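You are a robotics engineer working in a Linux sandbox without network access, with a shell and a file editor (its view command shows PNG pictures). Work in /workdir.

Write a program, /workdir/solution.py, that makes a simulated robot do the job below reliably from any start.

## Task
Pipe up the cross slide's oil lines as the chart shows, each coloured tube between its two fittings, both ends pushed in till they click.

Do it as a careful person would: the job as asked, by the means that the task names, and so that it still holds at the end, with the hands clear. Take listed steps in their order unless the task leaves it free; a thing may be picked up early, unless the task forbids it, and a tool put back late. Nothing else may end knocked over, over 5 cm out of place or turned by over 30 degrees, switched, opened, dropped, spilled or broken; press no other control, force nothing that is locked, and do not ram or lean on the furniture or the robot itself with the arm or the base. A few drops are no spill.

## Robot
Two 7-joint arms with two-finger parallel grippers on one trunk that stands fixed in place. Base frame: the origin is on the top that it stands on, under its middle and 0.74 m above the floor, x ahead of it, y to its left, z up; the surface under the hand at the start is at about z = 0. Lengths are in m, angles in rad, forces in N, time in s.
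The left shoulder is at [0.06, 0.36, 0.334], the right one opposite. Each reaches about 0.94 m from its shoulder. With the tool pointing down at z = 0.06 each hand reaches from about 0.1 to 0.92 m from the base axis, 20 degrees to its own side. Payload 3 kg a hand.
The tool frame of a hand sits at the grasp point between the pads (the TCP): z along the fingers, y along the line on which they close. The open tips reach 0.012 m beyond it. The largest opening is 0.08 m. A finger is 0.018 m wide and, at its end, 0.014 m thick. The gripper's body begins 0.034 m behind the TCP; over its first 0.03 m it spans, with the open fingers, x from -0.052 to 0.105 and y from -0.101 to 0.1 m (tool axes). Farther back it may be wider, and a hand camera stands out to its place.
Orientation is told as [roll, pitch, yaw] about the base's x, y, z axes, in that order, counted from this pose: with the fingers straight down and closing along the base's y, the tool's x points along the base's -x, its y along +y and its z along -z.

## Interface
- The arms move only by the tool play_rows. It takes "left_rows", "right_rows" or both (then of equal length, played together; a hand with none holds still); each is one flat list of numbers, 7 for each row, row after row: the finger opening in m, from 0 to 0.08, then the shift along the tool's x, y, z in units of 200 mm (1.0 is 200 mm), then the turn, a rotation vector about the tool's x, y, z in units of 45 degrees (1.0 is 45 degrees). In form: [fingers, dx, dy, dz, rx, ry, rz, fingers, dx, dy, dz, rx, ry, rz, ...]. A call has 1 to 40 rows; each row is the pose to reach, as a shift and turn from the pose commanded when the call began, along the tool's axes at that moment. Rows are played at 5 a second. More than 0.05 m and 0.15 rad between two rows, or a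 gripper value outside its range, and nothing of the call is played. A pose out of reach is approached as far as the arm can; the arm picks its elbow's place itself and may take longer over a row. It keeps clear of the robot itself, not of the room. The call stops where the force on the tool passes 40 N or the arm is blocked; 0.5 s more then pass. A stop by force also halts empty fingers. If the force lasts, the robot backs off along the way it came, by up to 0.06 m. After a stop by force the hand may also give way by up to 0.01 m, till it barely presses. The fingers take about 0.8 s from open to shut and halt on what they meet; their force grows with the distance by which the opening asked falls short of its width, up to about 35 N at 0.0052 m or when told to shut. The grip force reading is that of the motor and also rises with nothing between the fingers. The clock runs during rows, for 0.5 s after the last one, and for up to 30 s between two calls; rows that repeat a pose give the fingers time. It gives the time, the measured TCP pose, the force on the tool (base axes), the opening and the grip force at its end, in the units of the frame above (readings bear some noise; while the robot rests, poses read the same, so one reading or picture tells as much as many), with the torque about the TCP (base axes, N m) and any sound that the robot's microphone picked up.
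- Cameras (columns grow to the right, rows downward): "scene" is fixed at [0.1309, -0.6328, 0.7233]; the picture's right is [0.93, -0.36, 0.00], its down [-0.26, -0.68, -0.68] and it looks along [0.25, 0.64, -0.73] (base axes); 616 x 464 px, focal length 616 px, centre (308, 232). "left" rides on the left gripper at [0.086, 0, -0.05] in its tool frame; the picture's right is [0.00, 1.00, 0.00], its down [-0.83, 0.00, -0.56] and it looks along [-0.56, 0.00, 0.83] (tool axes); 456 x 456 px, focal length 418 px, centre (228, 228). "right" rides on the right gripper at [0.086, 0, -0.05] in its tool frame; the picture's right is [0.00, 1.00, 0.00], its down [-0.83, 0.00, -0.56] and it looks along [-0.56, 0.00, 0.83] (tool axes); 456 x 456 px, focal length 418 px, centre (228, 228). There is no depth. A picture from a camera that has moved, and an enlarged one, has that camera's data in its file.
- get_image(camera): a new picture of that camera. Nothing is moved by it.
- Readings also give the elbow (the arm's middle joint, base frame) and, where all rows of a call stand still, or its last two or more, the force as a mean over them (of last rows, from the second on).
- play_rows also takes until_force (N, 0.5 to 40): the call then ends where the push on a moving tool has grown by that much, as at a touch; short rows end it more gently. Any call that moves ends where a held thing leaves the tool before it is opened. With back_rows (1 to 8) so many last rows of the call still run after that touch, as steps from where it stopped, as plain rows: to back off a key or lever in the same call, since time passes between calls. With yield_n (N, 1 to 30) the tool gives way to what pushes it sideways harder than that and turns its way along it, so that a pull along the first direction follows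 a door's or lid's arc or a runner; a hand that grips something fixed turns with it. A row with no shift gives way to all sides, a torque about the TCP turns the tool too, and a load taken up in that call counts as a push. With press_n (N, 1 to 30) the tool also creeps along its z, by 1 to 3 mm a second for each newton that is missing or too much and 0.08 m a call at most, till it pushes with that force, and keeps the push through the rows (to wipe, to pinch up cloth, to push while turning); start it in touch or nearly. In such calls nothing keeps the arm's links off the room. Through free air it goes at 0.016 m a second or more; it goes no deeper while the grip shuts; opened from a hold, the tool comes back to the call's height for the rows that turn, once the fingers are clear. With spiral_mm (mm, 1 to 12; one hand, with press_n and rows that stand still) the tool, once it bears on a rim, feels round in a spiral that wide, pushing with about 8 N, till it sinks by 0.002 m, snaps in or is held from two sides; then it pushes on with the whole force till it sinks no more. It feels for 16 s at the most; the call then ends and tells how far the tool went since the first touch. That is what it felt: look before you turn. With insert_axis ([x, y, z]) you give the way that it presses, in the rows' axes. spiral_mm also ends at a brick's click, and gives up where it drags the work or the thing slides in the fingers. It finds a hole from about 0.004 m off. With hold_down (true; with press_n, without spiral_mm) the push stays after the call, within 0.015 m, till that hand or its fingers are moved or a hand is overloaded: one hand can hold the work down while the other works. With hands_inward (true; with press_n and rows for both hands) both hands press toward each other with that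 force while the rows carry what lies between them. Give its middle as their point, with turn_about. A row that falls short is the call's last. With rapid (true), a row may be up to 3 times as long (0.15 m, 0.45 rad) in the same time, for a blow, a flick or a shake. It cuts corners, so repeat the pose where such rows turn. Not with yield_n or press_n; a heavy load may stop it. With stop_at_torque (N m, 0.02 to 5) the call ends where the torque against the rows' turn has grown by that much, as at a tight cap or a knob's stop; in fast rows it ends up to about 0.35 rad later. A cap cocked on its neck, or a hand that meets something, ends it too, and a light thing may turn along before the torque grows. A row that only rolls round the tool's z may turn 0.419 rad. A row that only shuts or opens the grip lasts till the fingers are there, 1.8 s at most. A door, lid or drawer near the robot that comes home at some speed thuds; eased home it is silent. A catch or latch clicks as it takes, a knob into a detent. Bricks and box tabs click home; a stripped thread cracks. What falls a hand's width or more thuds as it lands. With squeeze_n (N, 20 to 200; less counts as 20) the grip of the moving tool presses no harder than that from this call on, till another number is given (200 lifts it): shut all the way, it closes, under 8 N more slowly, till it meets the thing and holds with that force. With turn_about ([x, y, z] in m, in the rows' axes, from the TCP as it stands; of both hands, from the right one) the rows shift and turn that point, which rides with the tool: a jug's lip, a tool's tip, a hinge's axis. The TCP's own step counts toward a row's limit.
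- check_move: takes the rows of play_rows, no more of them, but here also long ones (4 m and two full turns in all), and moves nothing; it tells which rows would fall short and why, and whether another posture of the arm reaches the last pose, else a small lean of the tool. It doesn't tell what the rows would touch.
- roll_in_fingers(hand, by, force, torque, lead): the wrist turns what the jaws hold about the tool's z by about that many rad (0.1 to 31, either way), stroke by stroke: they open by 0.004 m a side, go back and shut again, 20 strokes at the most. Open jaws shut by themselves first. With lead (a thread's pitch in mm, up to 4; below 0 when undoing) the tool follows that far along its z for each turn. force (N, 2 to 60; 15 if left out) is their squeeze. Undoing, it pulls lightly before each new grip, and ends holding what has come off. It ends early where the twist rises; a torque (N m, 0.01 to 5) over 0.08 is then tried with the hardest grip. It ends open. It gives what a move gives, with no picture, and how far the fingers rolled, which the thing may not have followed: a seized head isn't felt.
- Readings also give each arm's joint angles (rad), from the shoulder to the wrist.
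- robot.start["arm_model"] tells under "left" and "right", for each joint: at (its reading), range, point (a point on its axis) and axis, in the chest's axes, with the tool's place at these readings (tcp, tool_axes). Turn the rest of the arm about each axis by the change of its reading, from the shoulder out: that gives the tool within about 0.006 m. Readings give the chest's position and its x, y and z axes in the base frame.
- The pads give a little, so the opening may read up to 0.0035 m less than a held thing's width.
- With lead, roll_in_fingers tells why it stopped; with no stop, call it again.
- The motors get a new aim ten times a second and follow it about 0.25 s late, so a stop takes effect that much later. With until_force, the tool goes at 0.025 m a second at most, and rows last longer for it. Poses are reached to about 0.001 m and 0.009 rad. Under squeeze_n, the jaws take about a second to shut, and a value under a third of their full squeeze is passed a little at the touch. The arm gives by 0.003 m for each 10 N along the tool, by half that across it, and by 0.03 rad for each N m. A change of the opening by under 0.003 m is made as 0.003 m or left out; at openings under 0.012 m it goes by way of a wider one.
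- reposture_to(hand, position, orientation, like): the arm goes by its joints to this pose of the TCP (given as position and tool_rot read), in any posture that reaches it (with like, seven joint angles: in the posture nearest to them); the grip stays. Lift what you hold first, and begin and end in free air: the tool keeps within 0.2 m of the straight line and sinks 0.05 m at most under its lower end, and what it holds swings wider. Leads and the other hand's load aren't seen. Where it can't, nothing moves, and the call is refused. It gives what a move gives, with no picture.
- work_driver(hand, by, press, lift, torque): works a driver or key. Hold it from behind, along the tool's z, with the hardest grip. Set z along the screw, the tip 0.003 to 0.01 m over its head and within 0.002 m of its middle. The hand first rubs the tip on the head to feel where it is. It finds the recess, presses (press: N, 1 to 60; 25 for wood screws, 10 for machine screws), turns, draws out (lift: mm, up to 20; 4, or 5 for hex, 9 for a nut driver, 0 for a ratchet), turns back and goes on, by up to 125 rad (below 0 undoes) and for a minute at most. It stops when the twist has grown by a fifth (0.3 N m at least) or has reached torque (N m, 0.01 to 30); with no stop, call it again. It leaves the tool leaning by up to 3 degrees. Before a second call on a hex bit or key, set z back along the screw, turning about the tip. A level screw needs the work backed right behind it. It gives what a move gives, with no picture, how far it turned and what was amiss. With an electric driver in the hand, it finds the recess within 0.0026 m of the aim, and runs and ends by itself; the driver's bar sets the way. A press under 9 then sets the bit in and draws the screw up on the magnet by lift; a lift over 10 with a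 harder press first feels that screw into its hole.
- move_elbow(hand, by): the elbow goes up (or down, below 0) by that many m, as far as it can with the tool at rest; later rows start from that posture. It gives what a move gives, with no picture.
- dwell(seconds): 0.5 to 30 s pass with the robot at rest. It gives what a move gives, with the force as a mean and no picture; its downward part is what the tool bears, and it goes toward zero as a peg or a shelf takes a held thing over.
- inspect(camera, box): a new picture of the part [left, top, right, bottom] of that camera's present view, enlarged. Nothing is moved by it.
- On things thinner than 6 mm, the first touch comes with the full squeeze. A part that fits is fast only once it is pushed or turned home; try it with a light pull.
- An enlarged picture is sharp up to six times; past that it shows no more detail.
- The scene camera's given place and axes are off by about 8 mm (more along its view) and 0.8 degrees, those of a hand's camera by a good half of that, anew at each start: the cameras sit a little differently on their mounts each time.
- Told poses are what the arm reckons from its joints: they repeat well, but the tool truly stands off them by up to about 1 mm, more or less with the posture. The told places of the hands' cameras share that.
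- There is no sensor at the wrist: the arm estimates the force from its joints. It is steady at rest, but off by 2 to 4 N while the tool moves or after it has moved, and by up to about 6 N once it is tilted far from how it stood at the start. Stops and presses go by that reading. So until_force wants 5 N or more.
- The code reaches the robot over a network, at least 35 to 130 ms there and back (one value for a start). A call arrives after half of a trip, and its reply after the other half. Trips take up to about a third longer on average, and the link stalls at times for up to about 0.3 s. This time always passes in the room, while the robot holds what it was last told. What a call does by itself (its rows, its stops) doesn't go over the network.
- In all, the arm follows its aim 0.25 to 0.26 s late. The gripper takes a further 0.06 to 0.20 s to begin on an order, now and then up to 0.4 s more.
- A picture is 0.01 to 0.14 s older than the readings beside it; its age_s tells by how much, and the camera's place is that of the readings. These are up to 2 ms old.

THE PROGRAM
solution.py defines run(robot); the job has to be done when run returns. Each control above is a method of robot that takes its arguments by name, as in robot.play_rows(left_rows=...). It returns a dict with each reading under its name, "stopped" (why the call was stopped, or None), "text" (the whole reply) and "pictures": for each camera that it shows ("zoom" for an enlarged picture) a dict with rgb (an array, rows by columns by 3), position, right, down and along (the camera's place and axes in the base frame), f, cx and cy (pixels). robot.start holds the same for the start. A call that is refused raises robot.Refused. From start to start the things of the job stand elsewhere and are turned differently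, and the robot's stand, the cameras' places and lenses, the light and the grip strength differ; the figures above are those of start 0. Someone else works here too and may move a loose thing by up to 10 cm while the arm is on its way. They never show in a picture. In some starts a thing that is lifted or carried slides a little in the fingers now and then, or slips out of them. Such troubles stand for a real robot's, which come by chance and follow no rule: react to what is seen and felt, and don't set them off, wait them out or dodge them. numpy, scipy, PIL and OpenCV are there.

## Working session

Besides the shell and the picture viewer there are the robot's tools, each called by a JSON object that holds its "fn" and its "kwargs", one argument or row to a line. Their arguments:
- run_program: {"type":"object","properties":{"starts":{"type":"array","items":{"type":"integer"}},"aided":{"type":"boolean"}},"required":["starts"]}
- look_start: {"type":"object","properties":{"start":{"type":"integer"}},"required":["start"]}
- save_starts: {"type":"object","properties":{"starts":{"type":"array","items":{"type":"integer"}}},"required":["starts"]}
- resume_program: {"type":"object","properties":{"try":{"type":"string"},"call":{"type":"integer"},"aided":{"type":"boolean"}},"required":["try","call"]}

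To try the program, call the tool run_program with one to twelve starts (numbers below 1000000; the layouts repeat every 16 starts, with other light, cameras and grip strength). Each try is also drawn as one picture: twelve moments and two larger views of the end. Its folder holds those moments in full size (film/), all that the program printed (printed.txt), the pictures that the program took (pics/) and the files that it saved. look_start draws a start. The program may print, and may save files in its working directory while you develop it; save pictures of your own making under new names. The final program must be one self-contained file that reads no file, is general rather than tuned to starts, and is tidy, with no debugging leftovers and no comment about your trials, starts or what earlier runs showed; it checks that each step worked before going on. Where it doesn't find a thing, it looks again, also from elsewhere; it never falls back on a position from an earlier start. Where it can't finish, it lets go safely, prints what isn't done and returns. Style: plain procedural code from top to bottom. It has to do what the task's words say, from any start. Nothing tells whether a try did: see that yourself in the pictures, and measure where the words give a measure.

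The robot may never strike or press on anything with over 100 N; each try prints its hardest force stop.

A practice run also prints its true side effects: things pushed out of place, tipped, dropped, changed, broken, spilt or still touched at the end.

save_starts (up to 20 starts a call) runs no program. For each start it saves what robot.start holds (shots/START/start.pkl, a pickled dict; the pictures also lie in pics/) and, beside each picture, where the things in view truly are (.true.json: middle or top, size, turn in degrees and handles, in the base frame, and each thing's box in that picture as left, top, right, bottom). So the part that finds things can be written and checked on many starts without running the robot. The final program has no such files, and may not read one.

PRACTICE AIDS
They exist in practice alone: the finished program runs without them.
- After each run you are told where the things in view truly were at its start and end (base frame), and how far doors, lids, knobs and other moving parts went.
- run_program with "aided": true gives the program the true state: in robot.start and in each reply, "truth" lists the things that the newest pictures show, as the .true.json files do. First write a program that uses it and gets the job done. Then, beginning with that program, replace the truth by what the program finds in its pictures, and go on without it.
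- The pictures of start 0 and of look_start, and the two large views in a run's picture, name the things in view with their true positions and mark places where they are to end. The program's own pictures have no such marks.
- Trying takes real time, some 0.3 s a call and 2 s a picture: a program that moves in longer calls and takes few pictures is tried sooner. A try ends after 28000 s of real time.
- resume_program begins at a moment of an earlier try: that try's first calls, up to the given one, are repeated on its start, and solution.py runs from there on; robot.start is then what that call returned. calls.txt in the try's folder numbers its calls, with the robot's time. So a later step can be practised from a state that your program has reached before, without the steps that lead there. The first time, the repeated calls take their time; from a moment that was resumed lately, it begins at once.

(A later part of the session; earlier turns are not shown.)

```bash
cd /workdir; sed -n 1,420p solution.py
```

```text
"""Pipe up the cross slide's oil lines as the chart shows."""
from collections import namedtuple
from contextlib import suppress
from itertools import product
from types import SimpleNamespace

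import cv2
import numpy as np
from scipy import ndimage
from scipy.optimize import least_squares, linear_sum_assignment
from scipy.spatial import cKDTree
from scipy.spatial.transform import Rotation
import pickle, time  #DBG
def log(*a):  #DBG
    with open('log.txt', 'a') as f:  #DBG
        print(f'[{cell.calls} {cell.reply.get("t", 0):.0f}]', *[np.round(x, 4).tolist() if isinstance(x, (np.ndarray, float, np.floating)) else x for x in a], file=f)  #DBG
def keep(tag, **data):  #DBG
    with open('data.pkl', 'ab') as f:  #DBG
        pickle.dump(dict(data, tag=tag, call=cell.calls), f)  #DBG
def snap(tag):  #DBG
    r = cell.robot.get_image(camera='scene'); cell.calls += 1; log('scene', tag, [t['centre'] for t in r.get('truth', []) if t['name'] == cell.colour + ' tube end'], cell.pose[cell.busy or 'left'][:4])  #DBG
def small(p):  #DBG
    return dict(p, rgb=p['rgb'].astype(np.uint8))  #DBG

HANDS = ('left', 'right')
SIDE = {'left': 1, 'right': -1}
OTHER = {'left': 'right', 'right': 'left'}

# The hand: its camera in the tool frame, and the tilt at which that looks straight down.
FINGERS_DOWN = np.diag([-1.0, 1.0, -1.0])
CAMERA_PLACE = np.array([0.086, 0.0, -0.05])
CAMERA_AHEAD = np.array([-0.5634, 0.0, 0.8262])
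PLUMB = np.arcsin(0.5634)
PARKED_JOINTS = [-0.19, -0.12, -0.24, 2.06, -0.26, 1.76, -0.39]

# The tops of the fittings, from the foot of the manifold's middle.
FITTINGS = {
    'OUT': (0.108, 0.135, 0.040),
    'GIB': (0.112, 0.029, 0.048), 'NUT': (0.112, -0.055, 0.048), 'STOP': (0.112, -0.139, 0.048),
    'WAY': (0.175, -0.013, 0.048), 'SCREW': (0.175, -0.097, 0.048),
    'IN': (0.0, 0.10, 0.034), '1': (0.0, 0.06, 0.034), '2': (0.0, 0.02, 0.034),
    '3': (0.0, -0.02, 0.034), '4': (0.0, -0.06, 0.034), '5': (0.0, -0.10, 0.034),
}

cell = SimpleNamespace()


# ---------------------------------------------------------------- moving
# A pose is [x, y, z, yaw, tilt, roll]. The tilt is about the line on which the fingers close;
# the roll takes that line out of the level.

def axes_of(pose):
    return Rotation.from_euler('ZXY', pose[[3, 5, 4]]).as_matrix() @ FINGERS_DOWN


def pose_at(point, yaw=0.0, tilt=0.0, offset=(0, 0, 0), roll=0.0):
    """The pose that brings the place `offset` of the tool frame to `point`."""
    pose = np.array([*point, yaw, tilt, roll])
    pose[:3] -= axes_of(pose) @ offset
    return pose


def raised(pose, by):
    return pose + [0, 0, by, 0, 0, 0]


def wrap(angle, about=0.0):
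    return about + (angle - about + np.pi) % (2 * np.pi) - np.pi


def note(reply):
    """Take the readings of a reply over."""
    cell.reply = reply
    for hand in HANDS:
        turn = Rotation.from_euler('xyz', reply[hand + '_tool_rot'])
        yaw, roll, tilt = turn.as_euler('ZXY')
        cell.pose[hand] = np.array([*reply[hand + '_position'], wrap(yaw, cell.pose[hand][3]), tilt, roll])
    if 'heard: pop' in reply.get('text', ''):
        cell.popped = True


def rows_for(hand, poses):
    here, axes = cell.pose[hand], axes_of(cell.pose[hand])
    rows = []
    for pose in poses:
        turn = Rotation.from_matrix(axes.T @ axes_of(pose)).as_rotvec()
        rows += [cell.opening[hand], *((pose[:3] - here[:3]) @ axes / 0.2), *(turn / (np.pi / 4))]
    return {hand + '_rows': [float(value) for value in rows]}


def path_through(poses, speed):
    """Steps along a chain of poses that start and end gently."""
    poses = np.array(poses)
    legs = np.diff(poses, axis=0)
    steps = np.maximum(np.linalg.norm(legs[:, :3], axis=1) / (speed / 5), np.linalg.norm(legs[:, 3:], axis=1) / 0.13)
    marks = np.r_[0, np.cumsum(steps + 1e-6)]
    count = int(np.ceil(marks[-1])) + 2
    pace = np.minimum(np.minimum(np.arange(1, count + 1), np.arange(count, 0, -1)), 3)
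    done = np.cumsum(pace) / pace.sum() * marks[-1]
    return list(np.transpose([np.interp(done, marks, column) for column in poses.T]))


def distance_to(hand, pose):
    """How far a hand is from a pose; a turn counts as the way of a point 0.1 m out."""
    gap = cell.pose[hand] - pose
    return np.linalg.norm(np.r_[gap[:3], 0.1 * wrap(gap[3:])])


def move(hand, *poses, speed=0.22, **stops):
    """Move a hand through the poses; tell whether it arrived."""
    path = path_through([cell.pose[hand], *poses], speed)
    rows = 40 if np.ptp(path, axis=0)[3:].sum() < 3 else 22
    for first in range(0, len(path), rows):
        part = path[first:first + rows]
        note(cell.robot.play_rows(**rows_for(hand, part), **stops))
        cell.calls += 1  #DBG
        cell.pose[hand][3] = wrap(cell.pose[hand][3], min(part, key=lambda pose: distance_to(hand, pose))[3])
        if cell.reply['stopped'] or distance_to(hand, part[-1]) > 0.01:
            break
    miss = cell.pose[hand] - poses[-1]  #DBG
    log(hand, 'to', poses[-1][:5], 'miss', np.round(miss * 1000).astype(int).tolist(), 'q', np.round(cell.reply[hand + '_joint angles'], 2), 'F', np.round(cell.reply[hand + '_ft_force'], 1), 'w', cell.reply[hand + '_gripper_width'], (cell.reply['stopped'] or '')[:90], [l for l in cell.reply['text'].split('\n') if not l.startswith(('left_', 'right_', 'chest', 't:', 'truth', 'stopped')) and 'joints allow' not in l] or '')  #DBG
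    return not cell.reply['stopped'] and distance_to(hand, poses[-1]) < 0.01


def set_fingers(hand, opening, **how):
    """Open or shut the fingers; give the width that they end at."""
    cell.opening[hand] = opening
    note(cell.robot.play_rows(**{hand + '_rows': [opening, 0, 0, 0, 0, 0, 0] * 3}, **how))
    cell.calls += 1  #DBG
    log(hand, 'fingers', opening, width(hand), cell.reply[hand + '_gripper_force'], cell.reply[hand + '_ft_force'])  #DBG
    return width(hand)


def width(hand):
    return cell.reply[hand + '_gripper_width']


def shoulder(hand):
    return np.array([0.06, 0.36 * SIDE[hand], 0.334])


def wrist_middle(hand, point):
    """The yaw at which the last joint is in the middle of its range."""
    away = point[:3] - shoulder(hand)
    return np.arctan2(away[1], away[0]) - SIDE[hand] * np.pi / 4


def wrist_yaw(hand, point, yaw):
    return wrap(yaw, wrist_middle(hand, point))


def stretch(hand, pose):
    """The distance from the shoulder to the wrist."""
    along = axes_of(pose)[:, 2]
    back = shoulder(hand) - pose[:3] + 0.21 * along
    return np.hypot(back @ along, np.linalg.norm(np.cross(back, along)) - 0.088)


def from_other_arm(hand, pose):
    """The level way from the other arm's shoulder to the wrist."""
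    return (pose[:3] - 0.21 * axes_of(pose)[:, 2] - shoulder(OTHER[hand]))[:2]


def reach_margin(hand, pose):
    """How far a pose lies inside what the arm reaches in its usual posture."""
    span, twist = stretch(hand, pose), abs(pose[3] - wrist_middle(hand, pose))
    return min(span - 0.205, 0.70 - span, 0.1 * (2.65 - twist), np.linalg.norm(from_other_arm(hand, pose)) - 0.25)


def eased(hand, pose):
    """The pose, shifted on its level as far as is needed to reach it with ease."""
    pose = pose.copy()
    for _ in range(60):
        span, away = stretch(hand, pose), from_other_arm(hand, pose)
        if not 0.225 < span < 0.68:
            away = (pose[:2] - shoulder(hand)[:2]) * np.sign(0.45 - span)
        elif np.linalg.norm(away) > 0.27:
            break
        pose[:2] += 0.004 * away / np.linalg.norm(away)
    return pose


def way_through(hand, poses):
    """The way along a chain of poses, bent where it would be out of reach."""
    chain, way = [cell.pose[hand], *poses], []
    for start, end in zip(chain, chain[1:]):
        count = 2 + int(np.linalg.norm((end - start) * [10, 10, 10, 2, 2, 2]))
        way += [eased(hand, start + (end - start) * step / count) for step in range(1, count + 1)]
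    return way[:-1] + [poses[-1]]


def travel(hand, *poses, speed=0.22):
    return move(hand, *way_through(hand, poses), speed=speed)


def reachable(hand, poses):
    text = cell.robot.check_move(**rows_for(hand, poses[-40:]))['text']
    cell.calls += 1  #DBG
    if 'fall short' in text: log('UNREACHABLE', len(poses), text[:200])  #DBG
    return 'fall short' not in text


def fly(hand, pose):
    """Take an empty hand to a pose over the top of everything, once the other is out of its way."""
    if cell.busy == OTHER[hand]:
        park(OTHER[hand])
    cell.busy = hand
    here = cell.pose[hand]
    return travel(hand, *(raised(end, max(0.27 - end[2], 0.0)) for end in (here, pose)), pose)


def park(hand):
    here, home = cell.pose[hand], pose_at((0.40, 0.58 * SIDE[hand], 0.38), 0, PLUMB)
    cell.opening[hand] = 0.08 if here[2] > 0.2 else cell.opening[hand]
    arrived = travel(hand, raised(here, max(0.33 - here[2], 0.0)), home)
    if not arrived or np.abs(np.subtract(cell.reply[hand + '_joint angles'], PARKED_JOINTS)).max() > 0.6:
        with suppress(cell.robot.Refused):
            note(cell.robot.reposture_to(hand=hand, position=home[:3].tolist(), orientation=[0.0, PLUMB, 0.0], like=PARKED_JOINTS))
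        cell.calls += 1  #DBG
        cell.pose[hand][3] = wrap(cell.pose[hand][3])
        log(hand, 'repostured', np.round(cell.reply[hand + '_joint angles'], 2), cell.pose[hand], cell.reply['stopped'])  #DBG
    cell.opening[hand] = 0.08
    if cell.busy == hand:
        cell.busy = None


# ---------------------------------------------------------------- pictures

def view_pose(target, distance, yaw=0.0, tilt=PLUMB):
    return pose_at(target, yaw, tilt, CAMERA_PLACE + distance * CAMERA_AHEAD)


def remounted(picture, error):
    axes = picture['axes']
    return dict(picture, eye=picture['eye'] + axes @ error[:3], axes=axes @ Rotation.from_rotvec(error[3:]).as_matrix())


def shoot(hand, box=None):
    """A picture from a hand's camera, or an enlarged part of it, with the camera's true place."""
    if box is None:
        raw = cell.robot.get_image(camera=hand)['pictures'][hand]
    else:
        raw = cell.robot.inspect(camera=hand, box=box)['pictures']['zoom']
    cell.calls += 1  #DBG
    picture = dict(rgb=np.asarray(raw['rgb'], np.float32), eye=np.array(raw['position']), f=raw['f'], hand=hand,
                   axes=np.c_[raw['right'], raw['down'], raw['along']], middle=np.array([raw['cx'], raw['cy']]))
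    return remounted(picture, cell.mount[hand])


def project(picture, points):
    seen = (points - picture['eye']) @ picture['axes']
    return picture['middle'] + picture['f'] * seen[..., :2] / seen[..., 2:]


def on_level(picture, pixels, z):
    """Where the rays through these pixels meet the height z."""
    rays = np.c_[(pixels - picture['middle']) / picture['f'], np.ones(len(pixels))] @ picture['axes'].T
    return picture['eye'] + rays * (z - picture['eye'][2]) / rays[:, 2:]


def colours_at(picture, points):
    pixels = (project(picture, points) - 0.5).astype(np.float32)
    return cv2.remap(picture['rgb'], pixels, None, cv2.INTER_LINEAR, borderMode=cv2.BORDER_REPLICATE)


def level_grid(centre, half, step, z):
    span = np.arange(-half, half + step / 2, step)
    return np.stack(np.broadcast_arrays(centre[0] + span[:, None], centre[1] + span, z), -1)


def ramp(value, zero, one):
    return np.clip((value - zero) / (one - zero), 0, 1).astype(np.float32)


# ---------------------------------------------------------------- the rig

def placed(points, rig):
    """Points of the rig in the base frame; rig is [x, y, z, yaw]."""
    return Rotation.from_rotvec([0, 0, rig[3]]).apply(points) + rig[:3]


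def bores_in(picture):
    """The pixels at the middles of holes in brass."""
    rgb = cv2.GaussianBlur(picture['rgb'], (0, 0), 0.6)
    rgb *= np.median(rgb.mean(2)) / np.median(rgb.reshape(-1, 3), 0)
    yellow = rgb[..., :2].min(2) - rgb[..., 2]
    brass = (yellow > 0.25 * (rgb[..., 0] + 10)) & (yellow > 18) & (rgb[..., 1] > 0.55 * rgb[..., 0])
    holes, count = ndimage.label(ndimage.binary_fill_holes(brass) & ~brass)
    sizes = np.bincount(holes.ravel())
    labels = [label for label in range(1, count + 1) if 10 <= sizes[label] <= 900]
    return np.reshape(ndimage.center_of_mass(holes, holes, labels), (-1, 2))[:, ::-1] + 0.5


def match_rig(picture, bores, yaws):
    """The place of the rig that explains most of the bores, and pairs of fitting and pixel."""
    model = np.array(list(FITTINGS.values()))
    spots = np.array([on_level(picture, bores, z)[:, :2] for z in model[:, 2]])
    best = (0.0, None, [])
    for yaw in yaws:
        origins = spots - placed(model, [0, 0, 0, yaw])[:, None, :2]
        for origin in origins.reshape(-1, 2):
            gaps = np.linalg.norm(origins - origin, axis=2)
            score = ramp(gaps.min(1), 0.01, 0).sum()
            if score > best[0]:
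                pairs = [(model[i], bores[gaps[i].argmin()]) for i in np.flatnonzero(gaps.min(1) < 0.007)]
                best = (score, np.array([*origin, 0, yaw]), pairs)
    return best[1:]


def find_rig():
    """Find the rig, and from its bores how each camera truly sits on its hand."""
    rig = None
    for hand, x, y in (('left', 0.38, 0.08), ('right', 0.38, -0.12), ('left', 0.46, 0.28), ('right', 0.28, 0.0)):
        fly(hand, view_pose((x, y, 0), 0.50))
        picture = shoot(hand)
        guess, pairs = match_rig(picture, bores_in(picture), np.radians(np.arange(-30, 31, 2)))
        if len(pairs) >= 7:
            rig = guess
            break
    if rig is None:
        return False
    views = []
    for hand in HANDS:
        for distance, yaw, tilt in ((0.38, 0.0, PLUMB), (0.36, 0.9, 0.45), (0.27, 0.0, 0.1), (0.36, -0.9, 0.45)):
            fly(hand, view_pose(placed((0.07, 0, 0.04), rig), distance, yaw * SIDE[hand], tilt))
            picture = shoot(hand)
            guess, pairs = match_rig(picture, bores_in(picture), rig[3] + np.radians([-2, -1, 0, 1, 2]))
            if len(pairs) >= 4 and np.linalg.norm(guess[:2] - rig[:2]) < 0.03:
                views.append((picture, *map(np.array, zip(*pairs))))

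    def misfit(unknown):
        errors = dict(zip(HANDS, unknown[4:].reshape(2, 6)))
        gaps = [project(remounted(picture, errors[picture['hand']]), placed(tops, unknown[:4])) - pixels
                for picture, tops, pixels in views]
        return np.r_[np.concatenate(gaps).ravel(), unknown[2] / 0.0002, unknown[4:] / np.tile([0.004] * 3 + [0.008] * 3, 2)]

    if any(sum(view[0]['hand'] == hand for view in views) < 2 for hand in HANDS):
        return False
    fit = least_squares(misfit, np.r_[rig, np.zeros(12)], loss='soft_l1', x_scale=0.001)
    cell.rig, cell.mount = fit.x[:4], dict(zip(HANDS, fit.x[4:].reshape(2, 6)))
    log('rig', cell.rig, 'mount', np.round(fit.x[4:] * 1000, 1), [len(v[1]) for v in views], 'rms', float(np.sqrt(np.mean(fit.fun[:-13] ** 2))))  #DBG
    keep('rig', rig=cell.rig, mount=cell.mount, views=[(dict(v[0], rgb=v[0]['rgb'].astype(np.uint8)), *v[1:]) for v in views])  #DBG
    return True


def begin(robot):
    cell.robot = robot
    cell.calls = 0  #DBG
    cell.pose = {hand: np.zeros(6) for hand in HANDS}
    cell.opening = {hand: 0.08 for hand in HANDS}
    cell.mount = {hand: np.zeros(6) for hand in HANDS}
    cell.busy, cell.popped, cell.seated, cell.failures = None, False, {}, []
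    cell.tried_spots = {name: [] for name in FITTINGS}
    cell.covered = set()
    cell.clutter = np.zeros((1, 3))
    note(robot.start)


# ---------------------------------------------------------------- room for the hand

# The hand as boxes in its tool frame: x from and to, half of y, z from and to.
HAND_BOXES = (
    (-0.009, 0.009, 0.027, -0.015, 0.010), (-0.010, 0.010, 0.040, -0.036, -0.015),
    (-0.021, 0.021, 0.102, -0.065, -0.036), (-0.031, 0.031, 0.102, -0.125, -0.065),
    (-0.052, -0.020, 0.020, -0.083, -0.048), (0.075, 0.109, 0.013, -0.084, -0.051),
    (0.030, 0.088, 0.008, -0.100, -0.072), (-0.050, 0.050, 0.050, -0.200, -0.113),
    (-0.090, 0.090, 0.090, -0.260, -0.180),
)
HAND_POINTS = np.concatenate([
    np.stack(np.meshgrid(*(np.linspace(a, b, int((b - a) / 0.01) + 2) for a, b in ((x0, x1), (-y, y), (z0, z1)))), -1).reshape(-1, 3)
    for x0, x1, y, z0, z1 in HAND_BOXES])

# Upright solids: middle x and y, half sizes in x and y, a radius round that, and the top.
RIG_SOLIDS = (
    (-0.007, 0.0, 0.019, 0.122, 0.0, 0.026), (0.0, 0.0, 0.012, 0.146, 0.0, 0.008),
    (0.145, -0.055, 0.058, 0.118, 0.0, 0.042), (0.155, -0.180, 0.012, 0.012, 0.0, 0.033),
    (0.136, 0.134, 0.054, 0.034, 0.0, 0.032), (0.156, 0.135, 0.0, 0.0, 0.030, 0.094),
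    (0.156, 0.135, 0.0, 0.0, 0.013, 0.123), (0.15, 0.80, 0.25, 0.20, 0.0, 0.05), (0.96, 0.0, 0.5, 2.0, 0.0, 2.0),
)
ROBOT_SOLIDS = ((0.0, 0.0, 0.0, 0.0, 0.06, 0.6), (0.06, 0.36, 0.0, 0.0, 0.096, 0.4), (0.06, -0.36, 0.0, 0.0, 0.096, 0.4))
CHART_LEAN = np.radians(35)


def solid_distance(points, solids):
    nearest = np.full(len(points), np.inf)
    for x, y, half_x, half_y, radius, top in solids:
        beyond = np.abs(points[:, :2] - (x, y)) - (half_x, half_y)
        sideways = np.linalg.norm(np.maximum(beyond, 0), axis=1) + np.minimum(beyond.max(1), 0) - radius
        nearest = np.minimum(nearest, np.maximum(sideways, points[:, 2] - top))
    return nearest


def in_rig_frame(points):
    return Rotation.from_rotvec([0, 0, -cell.rig[3]]).apply(points - cell.rig[:3])


def clearance(points, but=None):
    """How far the points stay from the rig, its plugs, the chart, the wall and the robot's stand."""
    local = in_rig_frame(points)
    fittings = [(x, y, 0, 0, 0.009, z + 0.03 * (name in cell.seated)) for name, (x, y, z) in FITTINGS.items() if name != but]
    to_chart = (0.205 - local[:, 0]) * np.cos(CHART_LEAN) + local[:, 2] * np.sin(CHART_LEAN)
    to_chart = np.maximum.reduce([to_chart, local[:, 2] - 0.27, np.abs(local[:, 1] + 0.04) - 0.28])
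    return min(solid_distance(local, [*RIG_SOLIDS, *fittings]).min(), solid_distance(points, ROBOT_SOLIDS).min(), to_chart.min())


def hand_clearance(pose, but=None):
    return clearance(HAND_POINTS @ axes_of(pose).T + pose[:3], but)


# ---------------------------------------------------------------- finding plugs
# A plug is a steel stem, a coloured hexagon and a brass cone. Its point is the middle of the
# hexagon, its yaw that of a hand whose camera stands over the stem.

COLOURS = ('red', 'yellow', 'green', 'white', 'orange', 'black')
HUES = {'red': (-20, 11), 'orange': (14, 33), 'yellow': (37, 62), 'green': (95, 165), 'brass': (30, 62)}
AXIS_HEIGHT = 0.006


def ahead(yaw):
    return np.array([-np.cos(yaw), -np.sin(yaw), 0.0])
```

```bash
cd /workdir; sed -n 420,850p solution.py
```

```text
    return np.array([-np.cos(yaw), -np.sin(yaw), 0.0])


def tints(rgb, grey):
    """How much each pixel looks like each material, next to the grey of the bench."""
    rgb = (rgb / grey).astype(np.float32)
    hue, saturation, value = cv2.split(cv2.cvtColor(rgb, cv2.COLOR_RGB2HSV))
    hue = (hue + 60) % 360 - 60
    light, chroma = rgb.mean(2), saturation * value
    vivid, plain = ramp(saturation, 0.15, 0.5) * ramp(chroma, 0.1, 0.5), ramp(saturation, 0.45, 0.25)
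    maps = {name: vivid * ramp(hue, low - 3, low + 1) * ramp(hue, high + 3, high - 1) for name, (low, high) in HUES.items()}
    maps['white'] = plain * ramp(light, 1.1, 1.8)
    maps['black'] = ramp(chroma, 0.45, 0.2) * -2.2 * np.log(np.clip(light, 0.45, 1.6))
    maps['steel'] = plain * ramp(light, 0.9, 1.8)
    return maps


def contrast(tint, inner, outer):
    return np.clip(cv2.filter2D(tint, -1, inner / inner.sum() - outer / outer.sum()), 0, 1)


def plug_score(maps, colour, along, side, soft):
    """At each pixel, how well both flanks of the hexagon, the cone and the stem stand out."""
    def stands_out(material, middle, half, radius, inner_part, outer_part):
        outside = np.maximum(np.abs(along - middle) - half, np.abs(side) - radius)
        inner = ramp(outside, soft, -soft)
        return contrast(maps[material], inner * inner_part, (ramp(outside, 3 + soft, 3 - soft) - inner) * outer_part)

    flanks = [stands_out(colour, 0, 11, 6.7, ramp(sign * side, 2.5, 3.5), ramp(sign * side, 2.5, 3.5)) for sign in (1, -1)]
    free = ramp(np.abs(along), 11, 12)
    cone = stands_out('brass', -15, 4, 7.75 + along / 4, 1, free * (ramp(np.abs(side), 2, 3) if colour == 'yellow' else 1))
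    stem = stands_out('steel', 15.7, 4.7, 2.5, 1, free)
    return (flanks[0] * flanks[1] * np.minimum(*flanks) * cone * (0.12 + 0.88 * stem)) ** 0.2


def tube_score(maps, colour, along, side, soft):
    """At each pixel, how well a straight stretch of tube stands out from both its sides."""
    halves = [ramp(np.abs(along - middle), 9 + soft, 9 - soft) for middle in (-9, 9)]
    core, flanks = ramp(np.abs(side), 1.8 + soft, 1.8 - soft), [ramp(np.abs(side - middle), 2, 1) for middle in (-5.5, 5.5)]
    return np.sqrt(np.min([contrast(maps[colour], half * core, half * flank) for half in halves for flank in flanks], 0))


def finds_in(picture, colour, score, centre, half, step, yaws):
    """The plugs, or stretches of tube, of a colour that lie on the bench round a place, the best first."""
    grid = level_grid(centre, half, step, AXIS_HEIGHT)
    rgb, pixels = colours_at(picture, grid), project(picture, grid)
    shown = ((pixels > 0) & (pixels < picture['rgb'].shape[0])).all(-1)
    if not shown.any():
        return []
    rgb[~shown] = grey = np.median(rgb[shown], 0)
    maps = tints(rgb, grey)
    things = np.max([maps[name] for name in COLOURS], 0)
    stencil = level_grid((0, 0), round(0.026 / step) * step, step, 0.0) * 1000
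    scores = np.array([score(maps, colour, stencil @ ahead(yaw), stencil @ ahead(yaw + np.pi / 2), 500 * step) for yaw in yaws])
    best = scores.max(0) * ndimage.minimum_filter(shown, int(0.024 / step), mode='constant')
    finds = []
    for i, j in np.argwhere((best == ndimage.maximum_filter(best, int(0.025 / step))) & (best > 0.33)):
        point, yaw = grid[i, j], yaws[scores[:, i, j].argmax()]
        along, side = (grid - point) @ ahead(yaw), (grid - point) @ ahead(yaw + np.pi / 2)
        beside = (np.abs(along - 0.002) < 0.02) & (np.abs(np.abs(side) - 0.019) < 0.01)
        finds.append(SimpleNamespace(colour=colour, point=point, yaw=yaw, is_plug=score is plug_score,
                                     score=float(best[i, j]), clutter=float(things[beside].mean())))
    return sorted(finds, key=lambda find: -find.score)


def in_plain_view(picture, point):
    """Whether no part of the rig stands at this point or before it."""
    sight = (picture['eye'] - point) / (picture['eye'][2] - point[2])
    return clearance(point + np.arange(0, 0.13, 0.005)[:, None] * sight) > 0.002


# ---------------------------------------------------------------- the chart
# Each row names a source, shows a bar in the tube's colour and names the fitting that it goes to.
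# Places on the chart are counted in lengths of a bar, from the right end of a bar.

SOURCES = ('OUT', '1', '2', '3', '4', '5')
TARGETS = ('IN', 'WAY', 'GIB', 'NUT', 'STOP', 'SCREW')
ROW_PITCH = 0.282


def bars_in(picture):
    """The pixels at the left and right ends of the chart's vivid bars, from the top down."""
    maps = tints(picture['rgb'], np.median(picture['rgb'][130:330, 130:330], (0, 1)))
    bars = []
    for colour in ('red', 'yellow', 'green', 'orange'):
        solid = ndimage.binary_opening(maps[colour] > 0.4, np.ones((3, 15)))
        for outline in cv2.findContours(solid.astype(np.uint8), cv2.RETR_EXTERNAL, cv2.CHAIN_APPROX_NONE)[0]:
            box = cv2.minAreaRect(outline)
            if max(box[1]) > max(70, 9 * min(box[1])) and cv2.contourArea(outline) > 0.6 * np.prod(box[1]):
                corners = cv2.boxPoints(box)
                bars.append(corners[np.argsort(-corners[:, 0])].reshape(2, 2, 2).mean(1))
    return np.array(sorted(bars, key=lambda bar: -bar[0, 1]))


def glyphs(ink):
    """A word cut to its outline and brought to one size, and how wide it was for its height."""
    rows, columns = np.nonzero(ink > 0.5)
    word = ink[rows.min():rows.max() + 1, columns.min():columns.max() + 1].astype(np.float32)
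    shape = cv2.GaussianBlur(cv2.resize(word, (60, 20), interpolation=cv2.INTER_AREA), (0, 0), 1.3)
    return (shape - shape.mean()) / np.linalg.norm(shape - shape.mean()), word.shape[1] / word.shape[0]


def likeness(ink, word):
    if (ink > 0.5).sum() < 30:
        return 0.0
    printed = cv2.putText(np.zeros((90, 400), np.uint8), word, (10, 70), cv2.FONT_HERSHEY_SIMPLEX, 2, 1, 7)
    (seen, seen_width), (known, known_width) = glyphs(ink), glyphs(printed)
    return (seen * known).sum() - 0.5 * abs(np.log(seen_width / known_width))


def lines_in(picture, bars):
    """What the chart in this picture says: the two fittings of each colour; None if it is unclear."""
    pitch = ROW_PITCH * np.linalg.norm(bars[:, 0] - bars[:, 1], axis=1).mean()
    numbers = np.r_[0, np.cumsum(np.round(np.linalg.norm(np.diff(bars.mean(1), axis=0), axis=1) / pitch))]
    if numbers[-1] > 5 or len(set(numbers)) < len(numbers):
        return None
    places = np.array([(end, number * ROW_PITCH) for number in numbers for end in (-1.0, 0.0)])
    to_pixels = cv2.findHomography(places, bars.reshape(-1, 2))[0]

    def patch(row, left, right, top, bottom):
        grid = np.stack(np.meshgrid(np.arange(left, right, 0.005), row * ROW_PITCH + np.arange(top, bottom, 0.005)), -1)
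        pixels = cv2.perspectiveTransform(grid, to_pixels).astype(np.float32)
        return cv2.remap(picture['rgb'], pixels, None, cv2.INTER_LINEAR, borderMode=cv2.BORDER_REPLICATE)

    def bar_tints(row):
        maps = tints(patch(row, -0.9, -0.1, -0.015, 0.015), np.median(patch(row, -1.09, -1.03, -0.15, 0.03), (0, 1)))
        return [np.clip(np.median(maps[colour]), 0, 1) for colour in COLOURS]

    def word_ink(row):
        light = patch(row, 0.05, 1.04, -0.195, 0.045).mean(2)
        return ramp(light / np.percentile(light, 75), 0.8, 0.4)

    tables = {first: np.array([bar_tints(first + row) for row in range(6)]) for first in range(int(numbers[-1]) - 5, 1)}
    first = max(tables, key=lambda first: tables[first][linear_sum_assignment(-tables[first])].sum())
    colours = linear_sum_assignment(-tables[first])[1]
    matches = np.array([[likeness(word_ink(first + row), word) for word in TARGETS] for row in range(6)])
    rows, words = linear_sum_assignment(-matches)
    cell.chart_debug = (np.round(tables[first][rows, colours], 2), np.round(matches, 2), [word_ink(first + row) for row in range(6)])  #DBG
    if matches[rows, words].min() < 0.2:
        return None
    return {COLOURS[colour]: (source, TARGETS[word]) for colour, source, word in zip(colours, SOURCES, words)}


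def read_chart():
    """Bring the chart to the middle of a picture and read it; None if that fails from every place."""
    for distance, aside in ((0.42, -0.06), (0.46, -0.16), (0.46, 0.06), (0.50, -0.06)):
        for _ in range(3):
            hand = cell.busy or 'right'
            fly(hand, eased(hand, view_pose(placed((0.30, aside, 0.13), cell.rig), distance, 0.0, -0.3)))
            picture = shoot(hand)
            bars = bars_in(picture)
            keep('chart', pic=small(picture))  #DBG
            if len(bars) != 4:
                break
            off_middle = bars[:, 1, 0].mean() - 220
            if abs(off_middle) < 40:
                lines = lines_in(picture, bars)
                if lines:
                    return lines
                break
            aside += off_middle * distance / picture['f']
    return None


SURVEY_ASIDES = (-0.42, -0.14, 0.14, 0.42)


def in_field(picture, points):
    """Whether a picture shows these points, clear of the open fingers."""
    column, row = np.moveaxis(project(picture, points), -1, 0)
    aside = np.abs(column - 228)
    return (aside < 228) & (row > 0) & (row < np.where(aside < 130, 456, 345))


def note_clutter(picture, but):
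    """Remember where anything lies on the bench but the tube of one colour."""
    grid = level_grid(picture['eye'], 0.24, 0.002, 0.003)
    rgb = colours_at(picture, grid)
    around = cv2.medianBlur(rgb.astype(np.uint8), 11)
    odd = ndimage.binary_opening(np.abs(rgb - around).max(2) > 0.3 * around.mean(2), np.ones((1, 2)))
    if but:
        odd &= ndimage.maximum_filter(tints(rgb, np.median(rgb, (0, 1)))[but], 9) < 0.4
    cell.clutter = np.r_[cell.clutter[~in_field(picture, cell.clutter)], grid[odd & in_field(picture, grid)]]


def look_down(x, y, yaw=0.0, colour=None):
    """A picture from straight above a place, taken by the nearer hand."""
    hand = cell.busy if cell.busy and abs(y) < 0.2 else HANDS[int(y < 0)]
    cell.opening[hand] = 0.08
    fly(hand, eased(hand, view_pose((np.clip(x, 0.2, cell.rig[0] + 0.15), y, 0), 0.45, yaw)))
    picture = shoot(hand)
    note_clutter(picture, colour)
    keep('look', pic=small(picture), colour=colour, clutter=cell.clutter)  #DBG
    return picture


def on_bench(picture, colour, score=plug_score):
    finds = finds_in(picture, colour, score, picture['eye'], 0.24, 0.00125, np.radians(np.arange(0, 360, 12)))
    finds = [find for find in finds if in_field(picture, find.point) and in_plain_view(picture, find.point)]
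    log('see', colour, score.__name__, [(np.round(p.point[:2], 3).tolist(), round(float(np.degrees(wrap(p.yaw)))), round(p.score, 2), round(p.clutter, 2)) for p in finds[:4]])  #DBG
    return finds


def survey():
    """Where on the bench the best plug of each colour lies."""
    way = -1 if cell.busy == 'left' else 1
    pictures = [look_down(0.30, cell.rig[1] + way * aside) for aside in SURVEY_ASIDES]
    plugs = sorted((plug for picture in pictures for colour in COLOURS for plug in on_bench(picture, colour)), key=lambda plug: plug.score)
    return {colour: cell.rig[:3] for colour in COLOURS} | {plug.colour: plug.point for plug in plugs}


def enlarged(hand, point, half):
    """A picture of what lies within `half` of a point."""
    pose, axes = cell.pose[hand], axes_of(cell.pose[hand])
    seen = (point - pose[:3]) @ axes - CAMERA_PLACE
    depth = seen @ CAMERA_AHEAD
    size = int(np.clip(418 * half / depth, 38, 228))
    middle = 228 + 418 * np.array([seen[1], seen @ np.cross(CAMERA_AHEAD, [0, 1, 0])]) / depth
    column, row = np.clip(middle, size, 456 - size).astype(int).tolist()
    return shoot(hand, [column - size, row - size, column + size, row + size])


def hover(hand, point):
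    """Bring the camera over a point on the bench, as low and as plumb as there is room for."""
    views = [eased(hand, view_pose(point, height, 0.0, tilt)) for tilt in (PLUMB, 0.3, 0.0) for height in (0.24, 0.30, 0.36)]
    cell.opening[hand] = 0.08
    fly(hand, max(views, key=lambda view: min(hand_clearance(view), 0.03)))


def study(hand, plug):
    """A plug's exact place from right above it, or None if it isn't there."""
    picture = enlarged(hand, plug.point, 0.05)
    yaws = plug.yaw + np.radians(np.arange(-30, 31, 2))
    plugs = finds_in(picture, plug.colour, plug_score, plug.point, 0.045, 0.0005, yaws)
    plugs = [near for near in plugs if np.linalg.norm(near.point - plug.point) < 0.015]
    keep('study', pic=small(picture), plugs=plugs, plug=plug)  #DBG
    log('study', [(p.colour, np.round(p.point[:2], 4).tolist(), round(float(np.degrees(wrap(p.yaw)))), round(p.score, 2), round(p.clutter, 2)) for p in plugs], [(t['centre'], (t['yaw'] + 90)) for t in cell.reply.get('truth', []) if t['name'] == plug.colour + ' tube end'])  #DBG
    return plugs[0] if plugs else None


# ---------------------------------------------------------------- picking up and laying down

# A grasp: how far before the hexagon's middle, the tilt, the turn from the plug's own yaw, the opening and a cost.
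# A giving grasp leaves the other hand room to take the plug over. The rest serve to shift it:
# by its hexagon or, where that is hemmed in, by the tube behind it.
Grasp = namedtuple('Grasp', 'forward tilt turn opening cost')
PICK_OPENING = 0.026


def shifting_grasps(forward, opening, cost):
    return tuple(Grasp(forward, tilt, flip + skew, opening + 0.018 * abs(skew), cost + 0.5 * tilt + 0.15 * flip + 0.7 * abs(skew))
                 for tilt, flip, skew in product((0.0, 0.35, 0.7), (0.0, np.pi), (0.0, -0.35, 0.35, -0.7, 0.7)))


GIVING_GRASPS = (Grasp(0.0125, 0.0, 0.0, PICK_OPENING, 0.0), Grasp(0.0105, 0.25, 0.0, PICK_OPENING, 0.5))
PLUG_GRASPS = shifting_grasps(-0.002, PICK_OPENING, 1.4)
NECK_GRASPS = shifting_grasps(-0.036, 0.017, 2.6) + shifting_grasps(-0.055, 0.019, 3.0)
TUBE_GRASPS = shifting_grasps(0.0, 0.02, 1.4)
Failure = namedtuple('Failure', 'point hand grasp blocked')
FRONT_IN_TAKER = np.array([0.0, 0.0, 0.022])
HANGING_LENGTH, HANGING_OFFSET = 0.30, 0.035


def grasp_pose(hand, find, grasp):
    point = find.point + grasp.forward * ahead(find.yaw)
    on_hexagon = find.is_plug and grasp.forward > -0.02
    point[2] = 0.0114 * np.cos(grasp.tilt) + 0.009 * np.sin(grasp.tilt) + (0.002 if on_hexagon else 0.0005)
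    return pose_at(point, wrist_yaw(hand, point, find.yaw + grasp.turn), grasp.tilt)


def low_margin(hand, pose, rise=0.02):
    """The margin of reach at a pose and on the way down to it."""
    return min(reach_margin(hand, pose), reach_margin(hand, raised(pose, rise)))


def givers_for(fitting):
    """The hands whose partner can bring a plug to this fitting."""
    margins = {hand: low_margin(OTHER[hand], seating_pose(fitting, 0.0, 0.0), 0.04) for hand in HANDS}
    return [hand for hand in HANDS if margins[hand] >= min(0, max(margins.values()))]


def grasp_cost(find, hand, grasp, fitting, failures):
    """What speaks against a grasp, after these failures at the same place."""
    cost = grasp.cost + 2 * find.clutter - 2 * find.score
    # The left hand should take the oiler's plug over, since only it can lay that tube out beside the rig.
    cost += 0.9 * (fitting == 'OUT' and hand == 'left' and grasp in GIVING_GRASPS)
    for failure in failures:
        same_part = abs(failure.grasp.forward - grasp.forward) < 0.017
        cost += 0.4 + 0.7 * (failure.hand == hand) + (3.0 if failure.blocked else 0.5) * same_part
        cost += 9.0 * (failure.hand == hand and failure.grasp == grasp)
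    return cost


def choose_grasp(finds, fitting):
    """The cheapest find, hand and grasp for which there is room and reach, or None."""
    options, givers = [], givers_for(fitting)
    for find, hand in product(finds, HANDS):
        failures = [failure for failure in cell.failures if np.linalg.norm(find.point - failure.point) < 0.015]
        grasps = GIVING_GRASPS * (hand in givers) + PLUG_GRASPS + NECK_GRASPS if find.is_plug else TUBE_GRASPS
        for grasp in grasps * (len(failures) < (4 if find.is_plug else 1)):
            margin = low_margin(hand, grasp_pose(hand, find, grasp))
            if margin > 0:
                options.append((grasp_cost(find, hand, grasp, fitting, failures) + 50 * max(0.015 - margin, 0), find, hand, grasp))
    for _, find, hand, grasp in sorted(options, key=lambda option: option[0]):
        pose, needed = grasp_pose(hand, find, grasp), 0.002 + (grasp.opening - PICK_OPENING) / 2
        if all(hand_clearance(near) > max(needed, 0.001) for near in (pose, eased(hand, raised(pose, 0.04)))):
            log('grasp', hand, np.round(grasp, 3), pose[:5], 'room', hand_clearance(pose), 'reach', low_margin(hand, pose))  #DBG
            return find, hand, grasp
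    return None


def holding(hand, grasp=GIVING_GRASPS[0]):
    """Whether the fingers are shut on a plug; with a shifting grasp, on any part of a tube."""
    return 0.010 < width(hand) < 0.0145 if grasp in GIVING_GRASPS else 0.0007 < width(hand) < 0.018


def let_go(hand):
    set_fingers(hand, PICK_OPENING)
    here = cell.pose[hand]
    move(hand, raised(here, 0.025), speed=0.1)
    travel(hand, eased(hand, raised(here, 0.14)), speed=0.15)


def pick(hand, find, grasp):
    """Take a find and lift it; give the place of the hexagon's front in the hand, or None."""
    cell.failures.append(Failure(find.point, hand, grasp, False))
    hover(hand, find.point)
    find = study(hand, find) if find.is_plug else find
    if find is None:
        return None
    here, pose = cell.pose[hand], grasp_pose(hand, find, grasp)
    low, near, over = raised(pose, 0.016), eased(hand, raised(pose, 0.04)), eased(hand, raised(pose, 0.11))
    height = max(here[2], over[2]) + 0.07 * (hand_clearance(near) < 0.06)
    cell.opening[hand] = grasp.opening
    if not travel(hand, pose_at((*here[:2], height), here[3]), eased(hand, pose_at((*over[:2], height), pose[3])), speed=0.18):
        return None
    way = way_through(hand, [over, near]) + [low]
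    if not reachable(hand, way + [pose]):
        return None
    if move(hand, *way, speed=0.12):
        move(hand, pose, speed=0.014, until_force=9)
    if np.linalg.norm(cell.pose[hand][:3] - pose[:3]) > 0.005:
        cell.failures[-1] = cell.failures[-1]._replace(blocked=True)
    else:
        set_fingers(hand, 0.0)
        front = (find.point + 0.011 * ahead(find.yaw) - cell.pose[hand][:3]) @ axes_of(cell.pose[hand])
        if holding(hand, grasp) and move(hand, low, near, over, speed=0.12) and holding(hand, grasp):
            cell.failures.clear()
            return front
        if holding(hand, grasp):
            move(hand, low, speed=0.08)
    let_go(hand)
    return None


def laying_pose(hand, spot, grasp):
    """The pose that lays a plug on a spot; with no grasp, the plug stands on end in the fingers."""
    if grasp is None:
        return pose_at(spot.point + (0, 0, 0.008), wrist_yaw(hand, spot.point, spot.yaw + np.pi), -0.45, FRONT_IN_TAKER)
    aligned = grasp._replace(tilt=0.0, turn=np.pi * round(grasp.turn / np.pi))
    return raised(grasp_pose(hand, spot, aligned), 0.002 + 0.022 * np.sin(grasp.tilt))


def hanging_pose(hand, spot, fitting):
    """The pose from which the far end of a hanging tube touches down just beyond a spot."""
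    point = spot.point + 0.06 * ahead(spot.yaw) + (0, 0, HANGING_LENGTH)
    middle, most = wrist_middle(hand, point), 0.35 if fitting == 'OUT' else 1.0
    yaw = np.clip(np.clip(wrap(spot.yaw), -most, most), middle - 2.4, middle + 2.4)
    return pose_at(point - HANGING_OFFSET * ahead(yaw), yaw, lean_at(fitting))


def free_spot(origin, distances, turns, fitting, carrier, carrying, scatter, drawback):
    """A clear place round `origin` at which a plug is easy to pick up for this fitting.

    The carrier must reach the pose `carrying(spot)`, and the plug may land short or long by `scatter`.
    """
    clutter, givers, options = cKDTree(cell.clutter), givers_for(fitting), []
    spare = 0.03 + scatter
    for way, distance, turn in product(np.radians(np.arange(-180, 180, 8)), distances, turns):
        spot = SimpleNamespace(point=np.r_[origin[:2], AXIS_HEIGHT] + distance * ahead(way), yaw=way + turn, is_plug=True)
        lane = spot.point + np.arange(-0.06, spare + 0.011, 0.02)[:, None] * ahead(spot.yaw)
        x, y, _ = in_rig_frame(lane).T
        room = min(clearance(lane), 0.50 - np.abs(y).max(), 0.33 - x.max(), lane[:, 0].min() - 0.06, spare)
        reach, giver = max((low_margin(hand, grasp_pose(hand, spot, GIVING_GRASPS[0])), hand) for hand in givers)
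        merit = min(clutter.query(lane)[0].min(), 0.05) + room + 5 * min(room, 0) + min(reach, spare) + 3 * min(reach, 0.005)
        merit += 5 * min(low_margin(carrier, carrying(spot)), 0.005) - 0.1 * abs(distance - distances[0]) - 0.015 * abs(turn)
        merit -= drawback(spot) + 0.04 * sum(np.linalg.norm(spot.point - tried) < 0.07 for tried in cell.tried_spots[fitting])
        spot.why = np.round([reach, low_margin(carrier, carrying(spot)), clutter.query(lane)[0].min(), room, distance, turn, drawback(spot)], 3).tolist()  #DBG
        options.append((merit, grasp_pose(giver, spot, GIVING_GRASPS[0]), spot))

    def with_room_for_hands(option):
        merit, pose, spot = option
        landings = [hand_clearance(pose + np.r_[by * ahead(spot.yaw), 0, 0, 0]) for by in (-scatter, 0, scatter)]
        return merit + 2 * np.minimum(landings, 0.03).mean() + 3 * min(hand_clearance(carrying(spot)), 0.01)

    spot = max(sorted(options, key=lambda option: -option[0])[:40], key=with_room_for_hands)[2]
    cell.tried_spots[fitting].append(spot.point)
    log('spot', spot.point[:2], round(float(np.degrees(wrap(spot.yaw)))), spot.why)  #DBG
    return spot


def length_on_rig(start, end):
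    """How much of a straight tube between two places would lie among the fittings."""
    x, y, _ = in_rig_frame(np.linspace(start, end, 30)).T
    return np.linalg.norm((end - start)[:2]) * np.mean((x > -0.03) & (x < 0.21) & (np.abs(y) < 0.17))


def put_down(hand, grasp, origin, distances, fitting):
    """Lay what the hand holds on a free spot round `origin`; give that place."""
    spot = free_spot(origin, distances, (0.0, -0.6, 0.6), fitting, hand, lambda spot: laying_pose(hand, spot, grasp), 0.0,
                     lambda spot: (0.05 if anchor_of(fitting) else 0.3) * length_on_rig(origin, spot.point))
    here, pose = cell.pose[hand], laying_pose(hand, spot, grasp)
    while hand_clearance(pose) < 0.005 and pose[2] < 0.1:
        pose = raised(pose, 0.005)
    upright = [pose_at((*end[:2], max(here[2], 0.16)), end[3]) for end in (here, pose)]
    if travel(hand, *upright, eased(hand, raised(pose, 0.04)), speed=0.15) and move(hand, raised(pose, 0.015), speed=0.08):
        move(hand, pose, speed=0.02, until_force=7)
    let_go(hand)
    snap('put')  #DBG
    return spot.point


def lay_out(hand, fitting):
    """With the tube hanging from an upright plug, trail its far end onto the bench; give that place and the hand's yaw."""
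    def hanging(spot):
        return hanging_pose(hand, spot, fitting)

    def twist_and_crossing(spot):
        return 0.08 * max(abs(wrap(spot.yaw - hanging(spot)[3])) - 1.3, 0) + 0.15 * length_on_rig(top, spot.point)

    top, here = fitting_top(fitting), cell.pose[hand]
```

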